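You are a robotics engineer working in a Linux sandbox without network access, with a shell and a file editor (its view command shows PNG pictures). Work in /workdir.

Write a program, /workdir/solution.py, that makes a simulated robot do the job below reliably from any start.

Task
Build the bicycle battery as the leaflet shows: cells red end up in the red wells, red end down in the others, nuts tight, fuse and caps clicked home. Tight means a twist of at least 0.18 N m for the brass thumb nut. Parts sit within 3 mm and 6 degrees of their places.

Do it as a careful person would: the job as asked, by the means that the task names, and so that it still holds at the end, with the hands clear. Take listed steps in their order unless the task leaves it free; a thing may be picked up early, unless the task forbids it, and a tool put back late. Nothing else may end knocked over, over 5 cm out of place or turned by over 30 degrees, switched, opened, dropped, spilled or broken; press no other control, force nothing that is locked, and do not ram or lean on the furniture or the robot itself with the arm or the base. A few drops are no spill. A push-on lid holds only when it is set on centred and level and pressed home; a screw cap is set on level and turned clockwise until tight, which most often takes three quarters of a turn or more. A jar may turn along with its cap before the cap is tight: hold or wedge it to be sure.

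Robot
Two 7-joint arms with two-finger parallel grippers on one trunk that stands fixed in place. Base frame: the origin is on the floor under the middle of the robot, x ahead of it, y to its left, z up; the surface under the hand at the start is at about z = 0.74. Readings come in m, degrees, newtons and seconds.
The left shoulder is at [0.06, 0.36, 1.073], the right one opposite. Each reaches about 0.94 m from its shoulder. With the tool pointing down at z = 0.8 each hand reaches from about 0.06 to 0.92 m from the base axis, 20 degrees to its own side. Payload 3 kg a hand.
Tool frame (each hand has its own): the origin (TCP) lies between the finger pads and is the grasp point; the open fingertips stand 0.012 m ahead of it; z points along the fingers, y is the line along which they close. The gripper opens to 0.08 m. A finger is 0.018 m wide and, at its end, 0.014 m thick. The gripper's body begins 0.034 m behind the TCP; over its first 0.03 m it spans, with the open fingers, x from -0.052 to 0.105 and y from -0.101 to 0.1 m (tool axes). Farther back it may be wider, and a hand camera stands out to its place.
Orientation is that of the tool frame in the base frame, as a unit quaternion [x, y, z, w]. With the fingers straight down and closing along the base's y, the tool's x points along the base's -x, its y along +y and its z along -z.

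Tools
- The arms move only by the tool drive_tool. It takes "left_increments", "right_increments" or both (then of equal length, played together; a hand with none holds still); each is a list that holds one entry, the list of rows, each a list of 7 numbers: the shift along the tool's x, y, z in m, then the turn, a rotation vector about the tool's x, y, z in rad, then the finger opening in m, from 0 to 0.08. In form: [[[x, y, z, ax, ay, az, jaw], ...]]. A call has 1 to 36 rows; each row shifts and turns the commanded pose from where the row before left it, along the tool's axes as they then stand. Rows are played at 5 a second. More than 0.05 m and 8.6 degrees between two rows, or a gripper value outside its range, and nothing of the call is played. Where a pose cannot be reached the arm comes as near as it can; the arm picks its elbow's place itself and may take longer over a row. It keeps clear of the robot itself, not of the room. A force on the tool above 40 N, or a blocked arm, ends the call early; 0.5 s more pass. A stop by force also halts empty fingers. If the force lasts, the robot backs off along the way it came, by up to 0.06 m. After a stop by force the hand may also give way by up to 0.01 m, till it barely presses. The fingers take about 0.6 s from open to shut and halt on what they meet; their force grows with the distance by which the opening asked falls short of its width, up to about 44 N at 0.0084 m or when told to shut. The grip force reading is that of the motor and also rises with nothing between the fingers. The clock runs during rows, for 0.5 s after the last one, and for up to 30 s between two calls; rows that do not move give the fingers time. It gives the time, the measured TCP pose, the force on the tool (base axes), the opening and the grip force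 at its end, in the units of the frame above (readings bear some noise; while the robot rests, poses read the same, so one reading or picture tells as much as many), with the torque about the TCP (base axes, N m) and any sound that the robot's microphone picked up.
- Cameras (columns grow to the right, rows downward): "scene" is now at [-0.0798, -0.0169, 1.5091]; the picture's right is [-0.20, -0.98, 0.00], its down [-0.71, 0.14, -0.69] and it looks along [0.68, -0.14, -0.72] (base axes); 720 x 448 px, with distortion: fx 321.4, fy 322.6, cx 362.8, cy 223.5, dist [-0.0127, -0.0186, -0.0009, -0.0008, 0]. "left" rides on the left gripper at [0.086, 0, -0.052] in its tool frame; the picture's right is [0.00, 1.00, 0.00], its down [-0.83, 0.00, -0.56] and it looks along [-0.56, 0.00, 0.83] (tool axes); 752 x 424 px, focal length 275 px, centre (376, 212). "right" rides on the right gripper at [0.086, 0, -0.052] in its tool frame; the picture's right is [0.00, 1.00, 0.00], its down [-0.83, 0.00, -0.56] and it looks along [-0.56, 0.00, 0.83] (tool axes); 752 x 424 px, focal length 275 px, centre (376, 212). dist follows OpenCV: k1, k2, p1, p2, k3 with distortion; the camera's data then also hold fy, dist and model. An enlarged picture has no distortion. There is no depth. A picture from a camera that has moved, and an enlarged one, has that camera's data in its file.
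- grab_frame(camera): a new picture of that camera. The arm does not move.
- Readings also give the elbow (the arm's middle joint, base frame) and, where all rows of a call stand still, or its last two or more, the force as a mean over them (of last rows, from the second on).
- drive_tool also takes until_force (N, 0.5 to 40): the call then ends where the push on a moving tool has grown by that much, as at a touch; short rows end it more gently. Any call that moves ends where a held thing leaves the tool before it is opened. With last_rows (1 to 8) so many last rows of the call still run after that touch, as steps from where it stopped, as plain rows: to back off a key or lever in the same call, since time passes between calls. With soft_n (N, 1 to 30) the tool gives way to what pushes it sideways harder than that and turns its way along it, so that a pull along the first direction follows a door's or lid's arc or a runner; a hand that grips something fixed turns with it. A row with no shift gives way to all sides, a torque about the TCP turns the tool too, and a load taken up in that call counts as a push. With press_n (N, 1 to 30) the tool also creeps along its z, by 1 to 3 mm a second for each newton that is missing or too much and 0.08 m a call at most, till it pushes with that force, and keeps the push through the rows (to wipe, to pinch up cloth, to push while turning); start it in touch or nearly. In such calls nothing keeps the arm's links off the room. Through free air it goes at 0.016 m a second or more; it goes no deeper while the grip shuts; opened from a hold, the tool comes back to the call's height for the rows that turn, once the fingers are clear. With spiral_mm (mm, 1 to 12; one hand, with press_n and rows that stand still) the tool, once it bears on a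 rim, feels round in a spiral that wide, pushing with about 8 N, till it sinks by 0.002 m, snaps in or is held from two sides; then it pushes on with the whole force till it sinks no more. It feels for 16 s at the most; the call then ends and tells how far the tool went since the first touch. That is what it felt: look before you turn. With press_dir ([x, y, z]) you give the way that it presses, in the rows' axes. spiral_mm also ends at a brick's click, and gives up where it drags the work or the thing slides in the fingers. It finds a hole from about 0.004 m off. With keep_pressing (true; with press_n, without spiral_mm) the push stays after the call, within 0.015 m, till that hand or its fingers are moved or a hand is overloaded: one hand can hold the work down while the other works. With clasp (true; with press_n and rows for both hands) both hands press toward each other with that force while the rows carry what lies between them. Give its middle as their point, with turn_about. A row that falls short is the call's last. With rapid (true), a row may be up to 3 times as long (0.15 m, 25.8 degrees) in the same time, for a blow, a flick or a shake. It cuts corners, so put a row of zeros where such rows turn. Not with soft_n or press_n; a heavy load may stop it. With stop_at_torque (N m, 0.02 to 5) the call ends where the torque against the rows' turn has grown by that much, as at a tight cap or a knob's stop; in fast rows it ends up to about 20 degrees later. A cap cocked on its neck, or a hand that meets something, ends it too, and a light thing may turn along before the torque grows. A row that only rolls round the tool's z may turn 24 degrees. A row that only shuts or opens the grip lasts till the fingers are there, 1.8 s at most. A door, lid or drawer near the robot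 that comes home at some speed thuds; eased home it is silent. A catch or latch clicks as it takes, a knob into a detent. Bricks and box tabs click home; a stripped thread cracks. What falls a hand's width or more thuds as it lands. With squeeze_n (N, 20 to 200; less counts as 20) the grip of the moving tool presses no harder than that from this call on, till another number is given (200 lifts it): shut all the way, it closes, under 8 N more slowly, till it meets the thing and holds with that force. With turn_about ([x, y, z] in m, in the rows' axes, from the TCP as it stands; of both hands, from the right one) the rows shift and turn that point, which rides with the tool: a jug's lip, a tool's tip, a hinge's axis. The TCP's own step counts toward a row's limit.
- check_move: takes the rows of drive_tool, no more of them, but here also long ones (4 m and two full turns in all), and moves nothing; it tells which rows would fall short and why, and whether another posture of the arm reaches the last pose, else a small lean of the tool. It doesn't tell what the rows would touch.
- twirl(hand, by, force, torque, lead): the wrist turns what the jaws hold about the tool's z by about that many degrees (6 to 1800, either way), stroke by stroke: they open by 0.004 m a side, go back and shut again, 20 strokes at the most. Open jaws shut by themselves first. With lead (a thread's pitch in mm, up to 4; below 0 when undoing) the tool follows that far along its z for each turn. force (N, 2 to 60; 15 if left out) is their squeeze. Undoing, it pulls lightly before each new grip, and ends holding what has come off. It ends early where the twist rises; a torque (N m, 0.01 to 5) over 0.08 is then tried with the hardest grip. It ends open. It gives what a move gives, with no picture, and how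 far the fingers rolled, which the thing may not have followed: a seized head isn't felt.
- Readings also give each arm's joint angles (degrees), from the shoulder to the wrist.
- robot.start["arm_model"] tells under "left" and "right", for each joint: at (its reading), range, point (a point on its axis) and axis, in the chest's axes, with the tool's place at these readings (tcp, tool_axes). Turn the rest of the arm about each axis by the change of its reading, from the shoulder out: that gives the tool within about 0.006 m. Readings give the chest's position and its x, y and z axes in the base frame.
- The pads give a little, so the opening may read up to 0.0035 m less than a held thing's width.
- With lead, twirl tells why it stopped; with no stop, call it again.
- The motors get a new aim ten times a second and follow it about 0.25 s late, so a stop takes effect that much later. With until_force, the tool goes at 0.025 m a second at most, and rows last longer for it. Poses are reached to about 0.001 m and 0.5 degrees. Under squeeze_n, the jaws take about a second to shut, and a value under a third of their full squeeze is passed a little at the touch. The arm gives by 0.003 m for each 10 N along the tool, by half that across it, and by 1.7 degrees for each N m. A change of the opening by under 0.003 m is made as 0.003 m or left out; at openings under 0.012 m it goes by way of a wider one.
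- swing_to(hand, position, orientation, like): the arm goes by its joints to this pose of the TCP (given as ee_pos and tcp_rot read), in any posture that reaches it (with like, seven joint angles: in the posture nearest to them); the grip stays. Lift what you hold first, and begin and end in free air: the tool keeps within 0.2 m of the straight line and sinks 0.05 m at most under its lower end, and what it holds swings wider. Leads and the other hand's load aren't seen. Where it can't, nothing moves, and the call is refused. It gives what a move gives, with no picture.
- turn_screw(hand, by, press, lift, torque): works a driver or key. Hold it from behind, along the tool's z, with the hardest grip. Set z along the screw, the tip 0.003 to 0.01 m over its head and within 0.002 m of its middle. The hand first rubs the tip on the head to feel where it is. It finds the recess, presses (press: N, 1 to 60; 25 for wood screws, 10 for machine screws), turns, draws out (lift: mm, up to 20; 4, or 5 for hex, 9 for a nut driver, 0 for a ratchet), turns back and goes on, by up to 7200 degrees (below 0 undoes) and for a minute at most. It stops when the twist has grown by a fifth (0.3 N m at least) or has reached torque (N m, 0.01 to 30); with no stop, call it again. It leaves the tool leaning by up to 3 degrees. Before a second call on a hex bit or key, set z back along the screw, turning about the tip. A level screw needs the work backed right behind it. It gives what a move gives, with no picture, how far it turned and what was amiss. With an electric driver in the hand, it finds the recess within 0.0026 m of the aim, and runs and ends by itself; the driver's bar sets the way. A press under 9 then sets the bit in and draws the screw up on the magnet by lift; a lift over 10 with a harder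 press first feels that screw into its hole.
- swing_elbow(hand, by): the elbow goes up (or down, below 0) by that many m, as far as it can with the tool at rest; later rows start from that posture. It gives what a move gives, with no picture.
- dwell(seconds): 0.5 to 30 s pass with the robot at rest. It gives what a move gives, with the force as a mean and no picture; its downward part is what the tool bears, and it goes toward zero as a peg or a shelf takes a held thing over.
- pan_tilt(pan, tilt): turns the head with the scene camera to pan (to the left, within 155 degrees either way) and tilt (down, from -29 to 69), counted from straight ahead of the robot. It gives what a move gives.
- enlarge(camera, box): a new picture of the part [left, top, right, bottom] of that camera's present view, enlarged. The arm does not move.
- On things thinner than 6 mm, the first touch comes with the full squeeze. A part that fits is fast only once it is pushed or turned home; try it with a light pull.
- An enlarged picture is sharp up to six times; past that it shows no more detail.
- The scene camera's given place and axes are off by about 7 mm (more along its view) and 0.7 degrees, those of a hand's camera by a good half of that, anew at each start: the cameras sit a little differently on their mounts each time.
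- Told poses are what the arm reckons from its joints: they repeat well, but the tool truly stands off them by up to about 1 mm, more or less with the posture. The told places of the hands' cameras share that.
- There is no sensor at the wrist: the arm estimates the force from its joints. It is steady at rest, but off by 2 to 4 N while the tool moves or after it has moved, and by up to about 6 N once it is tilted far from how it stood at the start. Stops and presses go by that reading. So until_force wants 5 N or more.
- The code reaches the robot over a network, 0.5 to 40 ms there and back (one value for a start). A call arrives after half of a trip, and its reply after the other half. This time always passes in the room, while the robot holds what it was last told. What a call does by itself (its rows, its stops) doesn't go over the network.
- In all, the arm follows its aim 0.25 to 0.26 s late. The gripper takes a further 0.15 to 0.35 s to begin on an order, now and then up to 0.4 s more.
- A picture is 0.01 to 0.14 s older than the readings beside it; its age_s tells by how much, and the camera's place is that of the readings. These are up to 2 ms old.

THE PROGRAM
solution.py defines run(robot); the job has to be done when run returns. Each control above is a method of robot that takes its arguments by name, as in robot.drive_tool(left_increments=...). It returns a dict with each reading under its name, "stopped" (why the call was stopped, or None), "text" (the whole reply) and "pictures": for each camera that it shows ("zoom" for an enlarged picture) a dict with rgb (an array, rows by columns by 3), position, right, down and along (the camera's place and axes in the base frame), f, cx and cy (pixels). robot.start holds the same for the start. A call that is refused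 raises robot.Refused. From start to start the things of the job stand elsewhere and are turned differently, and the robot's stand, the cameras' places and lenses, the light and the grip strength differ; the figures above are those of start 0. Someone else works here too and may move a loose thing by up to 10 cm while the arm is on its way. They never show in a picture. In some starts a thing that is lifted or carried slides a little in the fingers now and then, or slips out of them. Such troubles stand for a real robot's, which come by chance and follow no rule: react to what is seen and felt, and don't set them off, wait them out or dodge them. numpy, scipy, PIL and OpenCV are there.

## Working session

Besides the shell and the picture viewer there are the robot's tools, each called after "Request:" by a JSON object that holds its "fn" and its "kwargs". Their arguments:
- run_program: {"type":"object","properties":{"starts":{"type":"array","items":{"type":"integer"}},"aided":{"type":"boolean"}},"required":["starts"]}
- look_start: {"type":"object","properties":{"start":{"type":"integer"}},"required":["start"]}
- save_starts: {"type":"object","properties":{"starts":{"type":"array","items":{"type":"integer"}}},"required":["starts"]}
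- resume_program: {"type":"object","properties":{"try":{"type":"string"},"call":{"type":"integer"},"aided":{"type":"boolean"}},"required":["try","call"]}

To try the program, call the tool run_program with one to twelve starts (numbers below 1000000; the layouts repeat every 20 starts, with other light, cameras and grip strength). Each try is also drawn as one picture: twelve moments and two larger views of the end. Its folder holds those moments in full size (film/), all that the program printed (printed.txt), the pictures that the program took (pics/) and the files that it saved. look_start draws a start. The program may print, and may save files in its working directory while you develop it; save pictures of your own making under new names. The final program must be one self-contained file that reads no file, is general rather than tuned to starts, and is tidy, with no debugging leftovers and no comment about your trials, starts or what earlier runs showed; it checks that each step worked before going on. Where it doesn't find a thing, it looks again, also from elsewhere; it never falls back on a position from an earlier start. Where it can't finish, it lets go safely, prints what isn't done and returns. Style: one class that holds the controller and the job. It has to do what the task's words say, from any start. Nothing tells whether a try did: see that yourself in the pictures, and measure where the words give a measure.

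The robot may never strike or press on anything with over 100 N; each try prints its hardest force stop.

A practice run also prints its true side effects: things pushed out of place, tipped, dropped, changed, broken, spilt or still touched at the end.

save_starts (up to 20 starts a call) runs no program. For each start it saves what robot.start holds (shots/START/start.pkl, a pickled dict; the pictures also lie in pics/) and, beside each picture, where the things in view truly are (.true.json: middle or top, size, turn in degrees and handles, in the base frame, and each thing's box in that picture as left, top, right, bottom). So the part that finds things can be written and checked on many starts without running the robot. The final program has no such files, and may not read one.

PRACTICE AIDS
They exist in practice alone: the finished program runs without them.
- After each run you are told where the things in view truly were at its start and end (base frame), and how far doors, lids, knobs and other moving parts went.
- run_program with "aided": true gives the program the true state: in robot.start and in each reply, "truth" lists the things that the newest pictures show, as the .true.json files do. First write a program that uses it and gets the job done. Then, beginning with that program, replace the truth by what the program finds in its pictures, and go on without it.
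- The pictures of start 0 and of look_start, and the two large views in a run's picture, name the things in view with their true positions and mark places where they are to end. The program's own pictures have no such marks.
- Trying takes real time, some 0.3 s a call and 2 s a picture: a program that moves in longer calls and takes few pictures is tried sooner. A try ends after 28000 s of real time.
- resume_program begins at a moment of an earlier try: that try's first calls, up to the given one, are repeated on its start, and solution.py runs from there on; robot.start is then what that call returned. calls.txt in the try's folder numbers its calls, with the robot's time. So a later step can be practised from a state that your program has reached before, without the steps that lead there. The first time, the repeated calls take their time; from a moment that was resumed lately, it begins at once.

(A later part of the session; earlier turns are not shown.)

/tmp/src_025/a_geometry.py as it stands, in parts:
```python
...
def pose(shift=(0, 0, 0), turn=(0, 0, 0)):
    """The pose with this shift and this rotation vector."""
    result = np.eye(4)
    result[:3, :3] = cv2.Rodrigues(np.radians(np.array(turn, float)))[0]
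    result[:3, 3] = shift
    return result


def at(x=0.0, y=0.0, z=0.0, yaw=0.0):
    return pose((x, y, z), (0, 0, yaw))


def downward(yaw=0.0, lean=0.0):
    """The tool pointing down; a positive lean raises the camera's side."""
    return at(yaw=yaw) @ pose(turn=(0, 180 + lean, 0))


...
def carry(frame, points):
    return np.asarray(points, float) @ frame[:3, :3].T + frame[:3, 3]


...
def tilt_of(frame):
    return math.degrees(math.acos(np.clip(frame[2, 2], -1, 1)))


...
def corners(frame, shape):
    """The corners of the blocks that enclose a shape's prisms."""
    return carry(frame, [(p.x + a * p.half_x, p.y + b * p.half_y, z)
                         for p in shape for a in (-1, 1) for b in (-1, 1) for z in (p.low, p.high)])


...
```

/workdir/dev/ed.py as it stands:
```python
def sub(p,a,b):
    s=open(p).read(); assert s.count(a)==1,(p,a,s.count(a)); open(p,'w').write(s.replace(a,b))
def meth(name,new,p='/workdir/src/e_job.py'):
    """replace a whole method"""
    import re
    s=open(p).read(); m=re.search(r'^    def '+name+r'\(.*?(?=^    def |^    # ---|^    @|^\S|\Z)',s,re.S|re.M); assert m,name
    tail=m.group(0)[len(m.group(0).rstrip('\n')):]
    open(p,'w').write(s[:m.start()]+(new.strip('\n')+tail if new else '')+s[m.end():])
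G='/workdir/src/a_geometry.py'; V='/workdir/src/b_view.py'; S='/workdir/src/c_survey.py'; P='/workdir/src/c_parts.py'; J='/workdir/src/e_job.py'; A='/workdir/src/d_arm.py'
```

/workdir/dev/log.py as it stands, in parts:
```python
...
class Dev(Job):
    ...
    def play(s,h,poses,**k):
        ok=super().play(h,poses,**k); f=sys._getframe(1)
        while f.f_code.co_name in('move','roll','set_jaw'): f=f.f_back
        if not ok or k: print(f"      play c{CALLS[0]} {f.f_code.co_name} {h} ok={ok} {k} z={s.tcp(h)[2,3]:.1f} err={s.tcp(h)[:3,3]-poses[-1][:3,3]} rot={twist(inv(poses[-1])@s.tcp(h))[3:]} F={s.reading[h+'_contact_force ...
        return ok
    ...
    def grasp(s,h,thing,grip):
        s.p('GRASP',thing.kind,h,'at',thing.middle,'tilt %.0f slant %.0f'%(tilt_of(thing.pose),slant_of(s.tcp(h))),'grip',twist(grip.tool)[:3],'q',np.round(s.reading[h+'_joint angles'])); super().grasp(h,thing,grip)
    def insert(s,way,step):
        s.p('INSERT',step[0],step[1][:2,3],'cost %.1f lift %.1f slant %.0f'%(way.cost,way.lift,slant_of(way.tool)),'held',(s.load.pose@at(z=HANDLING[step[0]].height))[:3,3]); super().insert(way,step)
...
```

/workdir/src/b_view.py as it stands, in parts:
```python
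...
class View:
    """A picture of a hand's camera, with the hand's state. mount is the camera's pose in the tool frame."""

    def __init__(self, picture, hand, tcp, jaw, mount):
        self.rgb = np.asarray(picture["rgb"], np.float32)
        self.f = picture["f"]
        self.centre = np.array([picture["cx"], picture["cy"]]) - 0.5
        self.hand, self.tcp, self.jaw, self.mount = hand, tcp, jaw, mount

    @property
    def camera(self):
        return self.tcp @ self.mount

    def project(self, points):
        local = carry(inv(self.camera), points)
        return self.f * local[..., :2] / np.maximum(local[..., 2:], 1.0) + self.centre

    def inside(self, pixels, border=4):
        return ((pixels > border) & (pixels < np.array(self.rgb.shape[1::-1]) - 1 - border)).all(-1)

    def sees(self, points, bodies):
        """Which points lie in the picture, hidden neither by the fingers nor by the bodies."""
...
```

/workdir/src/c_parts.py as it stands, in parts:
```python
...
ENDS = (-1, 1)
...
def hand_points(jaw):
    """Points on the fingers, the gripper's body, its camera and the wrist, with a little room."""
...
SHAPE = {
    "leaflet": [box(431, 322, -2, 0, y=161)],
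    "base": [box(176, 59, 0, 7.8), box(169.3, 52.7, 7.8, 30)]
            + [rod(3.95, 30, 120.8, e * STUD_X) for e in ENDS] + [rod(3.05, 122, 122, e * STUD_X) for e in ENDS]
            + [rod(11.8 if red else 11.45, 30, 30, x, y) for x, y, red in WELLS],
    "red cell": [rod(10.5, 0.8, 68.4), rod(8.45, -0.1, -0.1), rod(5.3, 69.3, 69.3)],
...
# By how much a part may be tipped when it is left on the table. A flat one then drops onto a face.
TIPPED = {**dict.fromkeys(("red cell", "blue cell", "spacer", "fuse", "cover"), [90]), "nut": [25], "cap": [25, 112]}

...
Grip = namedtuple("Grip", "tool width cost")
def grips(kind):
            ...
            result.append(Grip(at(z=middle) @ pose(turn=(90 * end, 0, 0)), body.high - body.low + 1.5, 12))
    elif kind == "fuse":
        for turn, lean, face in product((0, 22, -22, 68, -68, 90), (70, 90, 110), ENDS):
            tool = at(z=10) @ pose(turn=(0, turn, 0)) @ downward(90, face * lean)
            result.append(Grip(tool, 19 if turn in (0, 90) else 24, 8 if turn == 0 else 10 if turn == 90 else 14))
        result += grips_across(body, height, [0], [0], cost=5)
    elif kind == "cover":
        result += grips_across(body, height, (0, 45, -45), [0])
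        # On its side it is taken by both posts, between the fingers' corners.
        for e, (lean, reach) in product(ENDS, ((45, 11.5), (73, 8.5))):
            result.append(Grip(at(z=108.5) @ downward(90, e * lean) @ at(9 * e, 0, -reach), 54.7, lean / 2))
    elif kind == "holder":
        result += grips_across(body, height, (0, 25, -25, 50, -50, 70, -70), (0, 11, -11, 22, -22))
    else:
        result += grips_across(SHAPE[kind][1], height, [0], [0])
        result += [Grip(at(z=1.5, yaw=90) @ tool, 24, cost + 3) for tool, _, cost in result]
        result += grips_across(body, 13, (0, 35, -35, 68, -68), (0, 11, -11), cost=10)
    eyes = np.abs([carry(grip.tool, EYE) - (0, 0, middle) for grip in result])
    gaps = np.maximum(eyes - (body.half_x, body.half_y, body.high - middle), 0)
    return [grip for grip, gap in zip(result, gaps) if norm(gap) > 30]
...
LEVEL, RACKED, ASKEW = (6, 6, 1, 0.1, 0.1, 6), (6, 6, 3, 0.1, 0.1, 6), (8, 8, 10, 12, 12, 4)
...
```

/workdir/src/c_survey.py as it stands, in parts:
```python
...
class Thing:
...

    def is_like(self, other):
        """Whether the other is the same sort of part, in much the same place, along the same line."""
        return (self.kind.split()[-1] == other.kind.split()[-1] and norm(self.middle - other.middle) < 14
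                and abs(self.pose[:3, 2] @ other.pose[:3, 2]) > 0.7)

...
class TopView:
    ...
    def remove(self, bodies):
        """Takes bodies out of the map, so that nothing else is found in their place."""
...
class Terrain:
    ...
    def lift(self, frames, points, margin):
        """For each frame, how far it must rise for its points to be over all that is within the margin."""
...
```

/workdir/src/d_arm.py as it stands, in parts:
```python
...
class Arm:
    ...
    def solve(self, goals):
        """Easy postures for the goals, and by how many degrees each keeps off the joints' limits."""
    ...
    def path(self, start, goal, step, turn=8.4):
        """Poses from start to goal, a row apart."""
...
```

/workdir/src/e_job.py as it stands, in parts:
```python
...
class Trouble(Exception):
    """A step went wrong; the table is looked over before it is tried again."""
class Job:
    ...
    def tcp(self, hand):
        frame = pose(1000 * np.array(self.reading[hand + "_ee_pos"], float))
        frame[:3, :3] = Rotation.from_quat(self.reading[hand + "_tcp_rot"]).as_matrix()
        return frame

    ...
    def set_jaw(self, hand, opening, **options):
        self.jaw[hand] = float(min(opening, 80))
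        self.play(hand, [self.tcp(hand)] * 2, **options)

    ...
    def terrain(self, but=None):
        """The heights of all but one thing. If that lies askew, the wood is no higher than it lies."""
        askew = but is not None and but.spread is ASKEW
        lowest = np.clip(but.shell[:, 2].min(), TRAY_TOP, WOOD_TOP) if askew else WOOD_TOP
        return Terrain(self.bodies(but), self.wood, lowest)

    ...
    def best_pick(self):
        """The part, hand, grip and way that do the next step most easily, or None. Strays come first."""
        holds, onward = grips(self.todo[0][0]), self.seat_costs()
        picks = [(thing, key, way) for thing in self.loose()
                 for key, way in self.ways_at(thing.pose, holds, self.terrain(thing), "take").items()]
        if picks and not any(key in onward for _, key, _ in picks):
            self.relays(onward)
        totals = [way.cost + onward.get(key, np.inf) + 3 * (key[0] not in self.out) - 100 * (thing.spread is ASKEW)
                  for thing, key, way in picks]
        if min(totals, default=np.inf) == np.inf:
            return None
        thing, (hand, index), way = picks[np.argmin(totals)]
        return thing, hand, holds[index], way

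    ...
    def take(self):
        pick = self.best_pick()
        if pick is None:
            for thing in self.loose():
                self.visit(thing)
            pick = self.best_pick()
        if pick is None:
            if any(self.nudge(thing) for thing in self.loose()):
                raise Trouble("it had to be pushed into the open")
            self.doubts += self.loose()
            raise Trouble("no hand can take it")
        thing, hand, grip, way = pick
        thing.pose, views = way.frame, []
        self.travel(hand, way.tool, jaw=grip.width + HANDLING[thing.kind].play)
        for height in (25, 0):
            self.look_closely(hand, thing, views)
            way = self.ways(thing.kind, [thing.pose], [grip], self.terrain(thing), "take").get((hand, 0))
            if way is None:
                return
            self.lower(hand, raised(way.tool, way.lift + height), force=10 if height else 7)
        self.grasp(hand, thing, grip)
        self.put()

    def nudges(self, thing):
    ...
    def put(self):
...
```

```bash
cd /workdir; grep -v "fit#.*inspect" runs/044_start113/log.txt | head -48 | cut -c1-240; sed -n '/^ *50[5-9]\|^ *51[0-4]/p' runs/044_start113/calls.txt | cut -c1-200 | head -20; tail -5 runs/044_start113/calls.txt | cut -c1-200
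```

```text
[730s c477] identify 7s missing {} base (array([610.43,  -6.4 ]), 21.9)
      lea62(857,8) cov80(595,-447) nut98(502,178) cap96(462,-122) nut91(438,49) cap90(408,93)
      fit#1 look_closely v14 s=0.94 n=329 d=[-0.05  0.   -0.07] r=[-0.08 -0.03  0.07]
      play c480 lower right ok=True {'until_force': 10} z=800.0 err=[-0.77 -0.05 -0.02] rot=[ 0.19  0.   -0.15] F=[-0.6, -0.5, -1.5] T=[-0.08, 0.03, 0.18] jaw=72.8/0N None
      fit#3 look_closely v15 s=0.92 n=224 d=[-0.01 -0.02  0.14] r=[ 0.02 -0.04  0.03]
      play c482 lower right ok=True {'until_force': 7} z=775.5 err=[ 0.27  0.22 -0.03] rot=[-0.21  0.15  0.48] F=[-1.3, 0.4, -0.9] T=[-0.09, 0.06, 0.16] jaw=72.8/0N None
[749s c482] GRASP cover right at [ 594.25 -447.57  769.86] tilt 90 slant 17 grip [  0.     5.5  119.59] q [  2.  26. -15. 147. -29. -10.  35.]
      play c483 grasp right ok=True {'squeeze_n': 40} z=775.6 err=[-0.1 -0.1  0.1] rot=[-0. -0.  0.] F=[-1.4, 0.1, 0.9] T=[0.22, 0.17, 0.17] jaw=54.2/25N None
      fit#4 grasp v16 s=0.90 n=168 d=[ 0.49 -0.39  0.04] r=[-0.04 -0.16 -0.01]
[753s c485] SET DOWN cover
      play c487 lower right ok=True {'until_force': 10} z=787.3 err=[-0.3   0.75  0.05] rot=[ 0.18 -0.1  -0.23] F=[0.4, -1.7, -1.3] T=[0.22, 0.31, -0.09] jaw=54.2/25N None
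      play c488 set_down right ok=True {'until_force': 6} z=775.9 err=[ 0.2  -0.45  1.65] rot=[ 0.   -0.28 -0.29] F=[-0.9, -0.5, 1.5] T=[0.16, -0.15, -0.07] jaw=54.2/25N None
[782s c493]    swing left [2.7, -43.2, -23.9, 122.4, -16.2, 97.7, 12.4] -> [-35.4, -37.7, -0.9, 123.1, -0.2, 94.4, -6.3]
      fit#6 look_closely v17 s=0.96 n=222 d=[ 0.   -0.07 -0.12] r=[0.21 0.   0.02]
      play c496 lower left ok=True {'until_force': 10} z=797.7 err=[-0.11  0.04  1.45] rot=[0.02 0.2  0.09] F=[-0.9, 1.2, -1.4] T=[-0.09, -0.43, 0.21] jaw=72.8/0N None
      fit#8 look_closely v18 s=0.82 n=163 d=[-0.22  0.02  0.08] r=[-0.05 -0.02  0.05]
      play c498 lower left ok=True {'until_force': 7} z=770.9 err=[-0.29 -0.61 -0.58] rot=[-0.07 -0.23  0.02] F=[-0.9, 0.6, 0.8] T=[-0.1, -0.32, 0.08] jaw=72.8/0N None
[795s c498] GRASP cover left at [426.17 299.01 769.56] tilt 90 slant 45 grip [ -0.    -1.77 123.  ] q [  4.  30.  28. 136. -58.  65. -10.]
      play c499 grasp left ok=True {'squeeze_n': 40} z=771.0 err=[0.  0.  0.1] rot=[ 0. -0.  0.] F=[-0.7, 0.4, 1.2] T=[-0.1, -0.25, 0.08] jaw=54.2/25N None
      fit#9 grasp v19 s=0.85 n=109 d=[ 0.28 -0.23  0.03] r=[-0.05 -0.04  0.02]
[800s c501] SET DOWN cover
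      play c503 lower left ok=True {'until_force': 10} z=874.0 err=[ 0.76  0.25 -1.38] rot=[-0.22 -0.01 -0.18] F=[-2.1, -0.2, -1.3] T=[-0.32, -0.33, -0.03] jaw=54.2/25N None
      play c504 set_down left ok=True {'until_force': 6} z=864.3 err=[ 0.46 -0.05  1.92] rot=[ 0.55 -0.11 -0.13] F=[-2.4, 2.4, 3.3] T=[-0.77, -0.45, -0.15] jaw=54.2/25N None
      fit#124 look_closely v20 s=0.46 n=237 d=[ 0.   -0.01 -0.  ] r=[ 0.   -0.01 -0.  ]
      play c510 lower left ok=True {'until_force': 10} z=859.2 err=[-0.14  0.15 -0.35] rot=[ 0.27 -0.25 -0.17] F=[-1.1, -0.6, 0.0] T=[-0.28, -0.27, 0.2] jaw=78.1/0N None
      fit#130 look_closely v21 s=0.09 n=182 d=[-0.01 -0.08 -0.11] r=[-0.01  0.01  0.24]
cover: it is not where it was seen
[838s c514]    swing left [19.7, 52.1, 34.3, 74.5, -51.6, 53.0, -21.4] -> [47.7, 42.6, -6.3, 75.8, -12.8, 47.7, -39.5]
[848s c531] identify 7s missing {'base': 1} base (array([610.43,  -6.4 ]), 21.9)
      lea56(858,-3) cov63(700,-90) nut99(503,178) cap95(460,-123) nut92(437,49) cap90(409,94)
[864s c542]    swing left [16.1, -48.0, -30.3, 121.8, -22.5, 100.9, 20.2] -> [-35.2, -37.8, -0.8, 123.2, -0.4, 94.6, -6.0]
[867s c550] identify 15s missing {'base': 1} base (array([610.43,  -6.4 ]), 21.9)
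      lea56(858,-3) cov72(699,-90) nut99(503,178) cap95(460,-123) nut92(437,49) cap90(409,94)
[886s c560]    swing left [-2.6, -1.9, 35.4, 106.6, 8.6, 108.1, 12.6] -> [18.0, -1.5, 15.1, 106.5, 8.3, 108.1, 13.1]
[892s c569] identify 21s missing {'base': 1} base (array([610.43,  -6.4 ]), 21.9)
      lea56(858,-3) cov72(699,-90) nut99(503,178) cap95(460,-123) nut95(438,49) cap92(407,94)
[919s c586] identify 26s missing {'base': 1} base (array([610.43,  -6.4 ]), 21.9)
      lea56(858,-3) cov72(699,-90) nut99(503,178) cap95(460,-123) nut95(438,49) cap92(407,94)
      fit#132 look_closely v78 s=0.86 n=245 d=[-0.01 -0.02  0.05] r=[ 0.01  0.02 -0.11]
[949s c588] NUDGE cover [699.15 -90.07 769.33]
[949s c588]    nudged False
cover: no hand can take it
[958s c605] identify 7s missing {'base': 1} base (array([610.43,  -6.4 ]), 21.9)
      lea46(860,9) cov81(697,-89) nut100(503,178) cap95(460,-123) cap93(409,94) nut93(437,49)
[974s c622] identify 14s missing {'base': 1} base (array([610.43,  -6.4 ]), 21.9)
      lea46(860,9) cov81(697,-89) nut100(503,178) cap95(460,-123) cap93(410,93) nut93(437,49)
[996s c639] identify 20s missing {'base': 1} base (array([610.43,  -6.4 ]), 21.9)
      lea46(860,9) cov81(697,-89) nut100(503,178) cap95(460,-123) nut94(439,50) cap93(410,93)
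505 818.6 s drive_tool
506 820.3 s drive_tool
507 824.6 s drive_tool
508 824.6 s enlarge
509 830.1 s drive_tool
510 832.6 s drive_tool
511 832.6 s grab_frame
512 834.7 s drive_tool
513 835.9 s drive_tool
514 837.8 s swing_to
657 1025.6 s enlarge
658 1025.7 s enlarge
659 1056.4 s drive_tool
660 1056.4 s enlarge
661 1061.6 s drive_tool
```

```bash
cd /workdir && python3 - <<'E'
import sys; sys.path.insert(0,'dev')
from ed import *
sub(P,'''        # On its side it is taken by both posts, between the fingers' corners.
        for e, (lean, reach) in product(ENDS, ((45, 11.5), (73, 8.5))):
            result.append(Grip(at(z=108.5) @ downward(90, e * lean) @ at(9 * e, 0, -reach), 54.7, lean / 2))
''','''        # On its side it is taken by both posts, between the fingers' corners.
        result += [Grip(at(z=109) @ downward(90, 73 * e) @ at(9 * e, 0, -9), 54.7, 0) for e in ENDS]
''')
sub(P,'''TIPPED = {**dict.fromkeys(("red cell", "blue cell", "spacer", "fuse", "cover"), [90]), "nut": [25], "cap": [25, 112]}''',
'''TIPPED = {"red cell": [90], "blue cell": [90], "spacer": [90], "fuse": [90], "nut": [25], "cap": [25, 112]}''')
sub(S,'''    def is_like(self, other):''','''    @property
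    def is_fallen_cover(self):
        return self.kind == "cover" and tilt_of(self.pose) > 60

    def is_like(self, other):''')
sub(J,'''        totals = [way.cost + onward.get(key, np.inf) + 3 * (key[0] not in self.out) - 100 * (thing.spread is ASKEW)
                  for thing, key, way in picks]
''','''        totals = [way.cost + onward.get(key, 0 if thing.is_fallen_cover else np.inf) + 3 * (key[0] not in self.out)
                  - 100 * (thing.spread is ASKEW) for thing, key, way in picks]
''')
sub(J,'''        self.grasp(hand, thing, grip)
        self.put()
''','''        if thing.is_fallen_cover:
            self.stand_up(hand, thing)
            raise Trouble("it had to be stood up")
        self.grasp(hand, thing, grip)
        self.put()

    def stand_up(self, hand, cover):
        """Rolls the cover upright by its posts, within the place where it lies; they alone would not bear it.

        It pivots in the fingers at first. Then the hand turns along, as far as there is room.
        """
        ahead, posts, side = cover.pose[:3, 2], carry(cover.pose, (0, 0, 111)), SHAPE["cover"][0].half_y
        axis, tool, opening = np.cross(ahead, (0, 0, 1)), self.tcp(hand), self.jaw[hand]
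        for turn in (62, 47, 32, 17):
            poses = []
            for angle in range(0, 91, 3):
                out, up, _ = carry(at(yaw=angle), (111, side, 0))
                place = posts + min(0, out + 2 * side - 111) * ahead + (0, 0, up - side)
                poses.append(pose(place, axis * max(0, angle + turn - 90)) @ at(*-posts) @ tool)
            if (self.arm[hand].solve(poses)[1].min() > 6
                    and self.terrain(cover).lift(poses[10:], hand_points(opening), 5).max() == 0):
                break
        self.things.remove(cover)
        self.set_jaw(hand, 0, squeeze_n=20)
        self.play(hand, poses + poses[-1:], until_force=15)
        self.set_jaw(hand, opening)
''')
E
./mk; awk 'length>120' src/*.py; python3 /tmp/t2.py ; ./mk dev/log.py /tmp/state.py
```

```text
2 picks, best inf ('right', 19) slant 17 lift 0.0 relay 1s
500 -400 [2, 2, 2, 2, 2, 1, 2, 4, 4, 0, 1, 2]
600 -450 [0, 0, 2, 2, 1, 1, 2, 2, 2, 2, 1, 0]
750 -300 [2, 2, 0, 0, 0, 0, 0, 2, 2, 2, 1, 2]
850 -300 [2, 0, 0, 0, 0, 0, 0, 0, 0, 2, 1, 2]
600 -200 [2, 2, 2, 2, 2, 0, 1, 2, 0, 4, 3, 2]
600 250 [2, 3, 2, 2, 2, 2, 2, 2, 1, 4, 4, 4]
```

Request:
{"fn": "resume_program", "kwargs": {"try": "028_start113", "call": 457, "aided": false}}

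```text
start 113: the program ran to its end; ended at 1324 s after 395 calls; force stops 0; side effects: none; picture: runs/045_start113/film.png
truly, at the start (base frame, m): 
truly, at the end (base frame, m): battery base middle [0.595, -0.025, 0.801], turned 14.0 degrees; battery cover middle [0.595, -0.025, 0.805], turned -166.0 degrees; brass thumb nut middle [0.667, -0.007, 0.861], turned -34.0 degrees; brass thumb nut middle [0.523, -0.042, 0.861], turned 100.0 degrees; socket cap middle [0.616, -0.019, 0.862], turned -21.0 degrees; socket cap middle [0.575, -0.03, 0.862], turned 56.0 degrees
The battery is built.
```

```bash
cd /workdir && dev/br 045 | head -120
```

```text
== /workdir/runs/045_start113/log.txt
[730s c477] identify 8s missing {} base (array([609.93,  -6.47]), 21.9)
     I0:95 L1:95(0.1) I2:93 L3:92(0.1)
cover: it had to be stood up
     SWING
[777s c506] identify 7s missing {} base (array([610.82,  -5.85]), 21.9)
[821s c529] DONE cover 16  I4:91 L5:91(0.1) I6:92 L7:93(0.0) <r sl1> G8:89(0.2) <in 0.0> M9:82(0.0) L10:82(1.6) L11:87(0.4) SWING STOP[c526 z=848.9] F12:89(z-0.1) F13:32(z0.8)
     I14:79x19 L33:82(0.2) I34:80 L35:80(0.3) <r sl0> G36:81(0.4) <in 0.0> M37:81(0.1) L38:81(0.2) L39:81(0.3) L40:82(0.3) L41:79(0.2) STOP[c545 z=876.5] twist -0.04 [ 0.1   0.02 -0.04] yaw 22.2 L42:80(0.3) L43:36(0.2) F44:27(z1.6) F45:80(z-0.0) twist 0.13 [-0.01 -0.21  0.13] yaw 22.2 L46:78(0.3) L47:62(0.7) F48:33(z0.3) F49:77(z-0.7) twist -0.01 [ 0.    0.   -0.01] yaw 22.1 L50:75(0.6) L51:60(0.3) F52:32(z0.3) F53:82(z0.5) twist 0.07 [0.05 0.19 0.07] yaw 22.5 L54:76(0.1) L55:57(0.2) F56:41(z-1.2) F57:74(z-0.8) twist 0.00 [0.02 0.04 0.  ] yaw 22.3 L58:77(0.2) L59:57(0.3) F60:83(z2.9) F61:83(z-0.0) twist 0.09 [-0.02 -0.02  0.09] yaw 22.4 L62:74(0.2) L63:66(0.6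) F64:73(z1.8) F65:73(z-0.6) twist -0.02 [-0.03  0.02 -0.02] yaw 22.5 L66:71(0.2) L67:55(0.6) F68:83(z0.9) F69:83(z0.1) STOP[c607 z=868.9] twist -0.11 [-0.04  0.01 -0.11] yaw 22.3 L70:14(1.8)
nut: the battery is not where it was seen
[980s c630] identify 5s missing {'nut': 1} base (array([594.74, -23.1 ]), 16.4)
     SWING
[997s c649] identify 11s missing {} base (array([594.74, -23.1 ]), 16.4)
[1062s c692] DONE nut 17  L71:85(0.7) L72:92(0.5) F73:12(z-2.0) F74:8(z-0.7) L75:75(0.5) L76:63(0.3) F77:75(z0.6) F78:18(z0.5) L79:77(0.3) L80:54(0.3) F81:82(z0.8) F82:18(z1.1) STOP[c666 z=869.6] twist 0.20 [-0.03 -0.01  0.2 ] yaw 16.4 L83:67(0.7) L84:63(0.5) F85:80(z0.7) F86:80(z-0.2) STOP[c677 z=869.0] twist 0.20 [ 0.04 -0.19  0.2 ] yaw 16.4 L87:75(1.1) L88:56(0.5) F89:80(z0.7) F90:79(z0.0) STOP[c688 z=869.0] twist 0.23 [ 0.02 -0.05  0.23] yaw 14.6 F91:78(z1.0) F92:78(z-2.5)
     I95:79x19 L112:78(0.1) I113:29x6 L119:0(0.0)
nut: it is not where it was seen
     SWING SWING
[1094s c719] identify 7s missing {} base (array([593.27, -24.32]), 14.8)
[1256s c807] DONE nut 18  I151:80x114 L234:77(0.1) I235:78 L236:80(0.1) <r sl0> G237:85(0.2) <in 0.0> M238:88(0.0) L239:89(1.1) L240:88(0.3) L241:90(0.1) L242:0(0.0) STOP[c734 z=876.2] twist -0.01 [-0.18  0.07 -0.01] yaw 14.7 L243:82(0.5) L244:87(0.2) F245:32(z1.7) F246:78(z0.3) twist -0.03 [-0.02  0.01 -0.03] yaw 14.9 L247:78(0.2) L248:83(0.2) F249:27(z1.8) F250:81(z0.2) twist 0.08 [ 0.2  -0.12  0.08] yaw 14.9 L251:78(0.2) L252:83(0.3) F253:30(z-0.0) F254:79(z0.0) twist 0.00 [0.02 0.   0.  ] yaw 14.7 L255:73(0.4) L256:66(0.3) F257:28(z-0.8) F258:77(z-0.2) twist 0.02 [0.03 0.06 0.02] yaw 14.7 L259:80(0.2) L260:79(0.3) F261:74(z3.0) F262:75(z0.2) twist 0.02 [-0.03 -0.03  0.02] yaw 14.8 L263:76(0.1) L264:74(0.3) F265:72(z1.8) F266:72(z-0.2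) twist -0.02 [ 0.06  0.16 -0.02] yaw 14.8 L267:76(0.7) L268:81(0.3) F269:75(z1.4) F270:75(z0.1) STOP[c795 z=869.5] twist 0.14 [-0.02  0.05  0.14] yaw 14.4 L271:65(0.4) L272:60(0.4) F273:76(z1.2) F274:76(z0.2) STOP[c803 z=869.4] twist 0.21 [-0.02  0.01  0.21] yaw 14.2 F275:74(z1.4) F276:74(z-2.0)
[1291s c830] DONE cap 19  SWING I277:95 L278:95(0.1) I279:96 L280:98(0.0) <r sl0> G281:98(0.2) <in 0.0> M282:98(0.0) L283:82(0.4) L284:89(0.1) L285:81(0.4) L286:88(0.1) ['heard: snap'] STOP[c827 z=869.6] F287:96(z0.9) F288:96(z-2.6)
[1320s c851] DONE cap 20  I289:92 L290:91(0.1) I291:96 L292:99(0.1) <r sl0> G293:97(0.1) <in 0.0> M294:95(0.0) L295:80(0.3) L296:86(0.2) L297:76(0.4) L298:81(0.1) ['heard: snap'] STOP[c848 z=868.6] F299:98(z0.7) F300:98(z-2.8)
The battery is built.
[1324s c852] END real 913s cpu 61s
```

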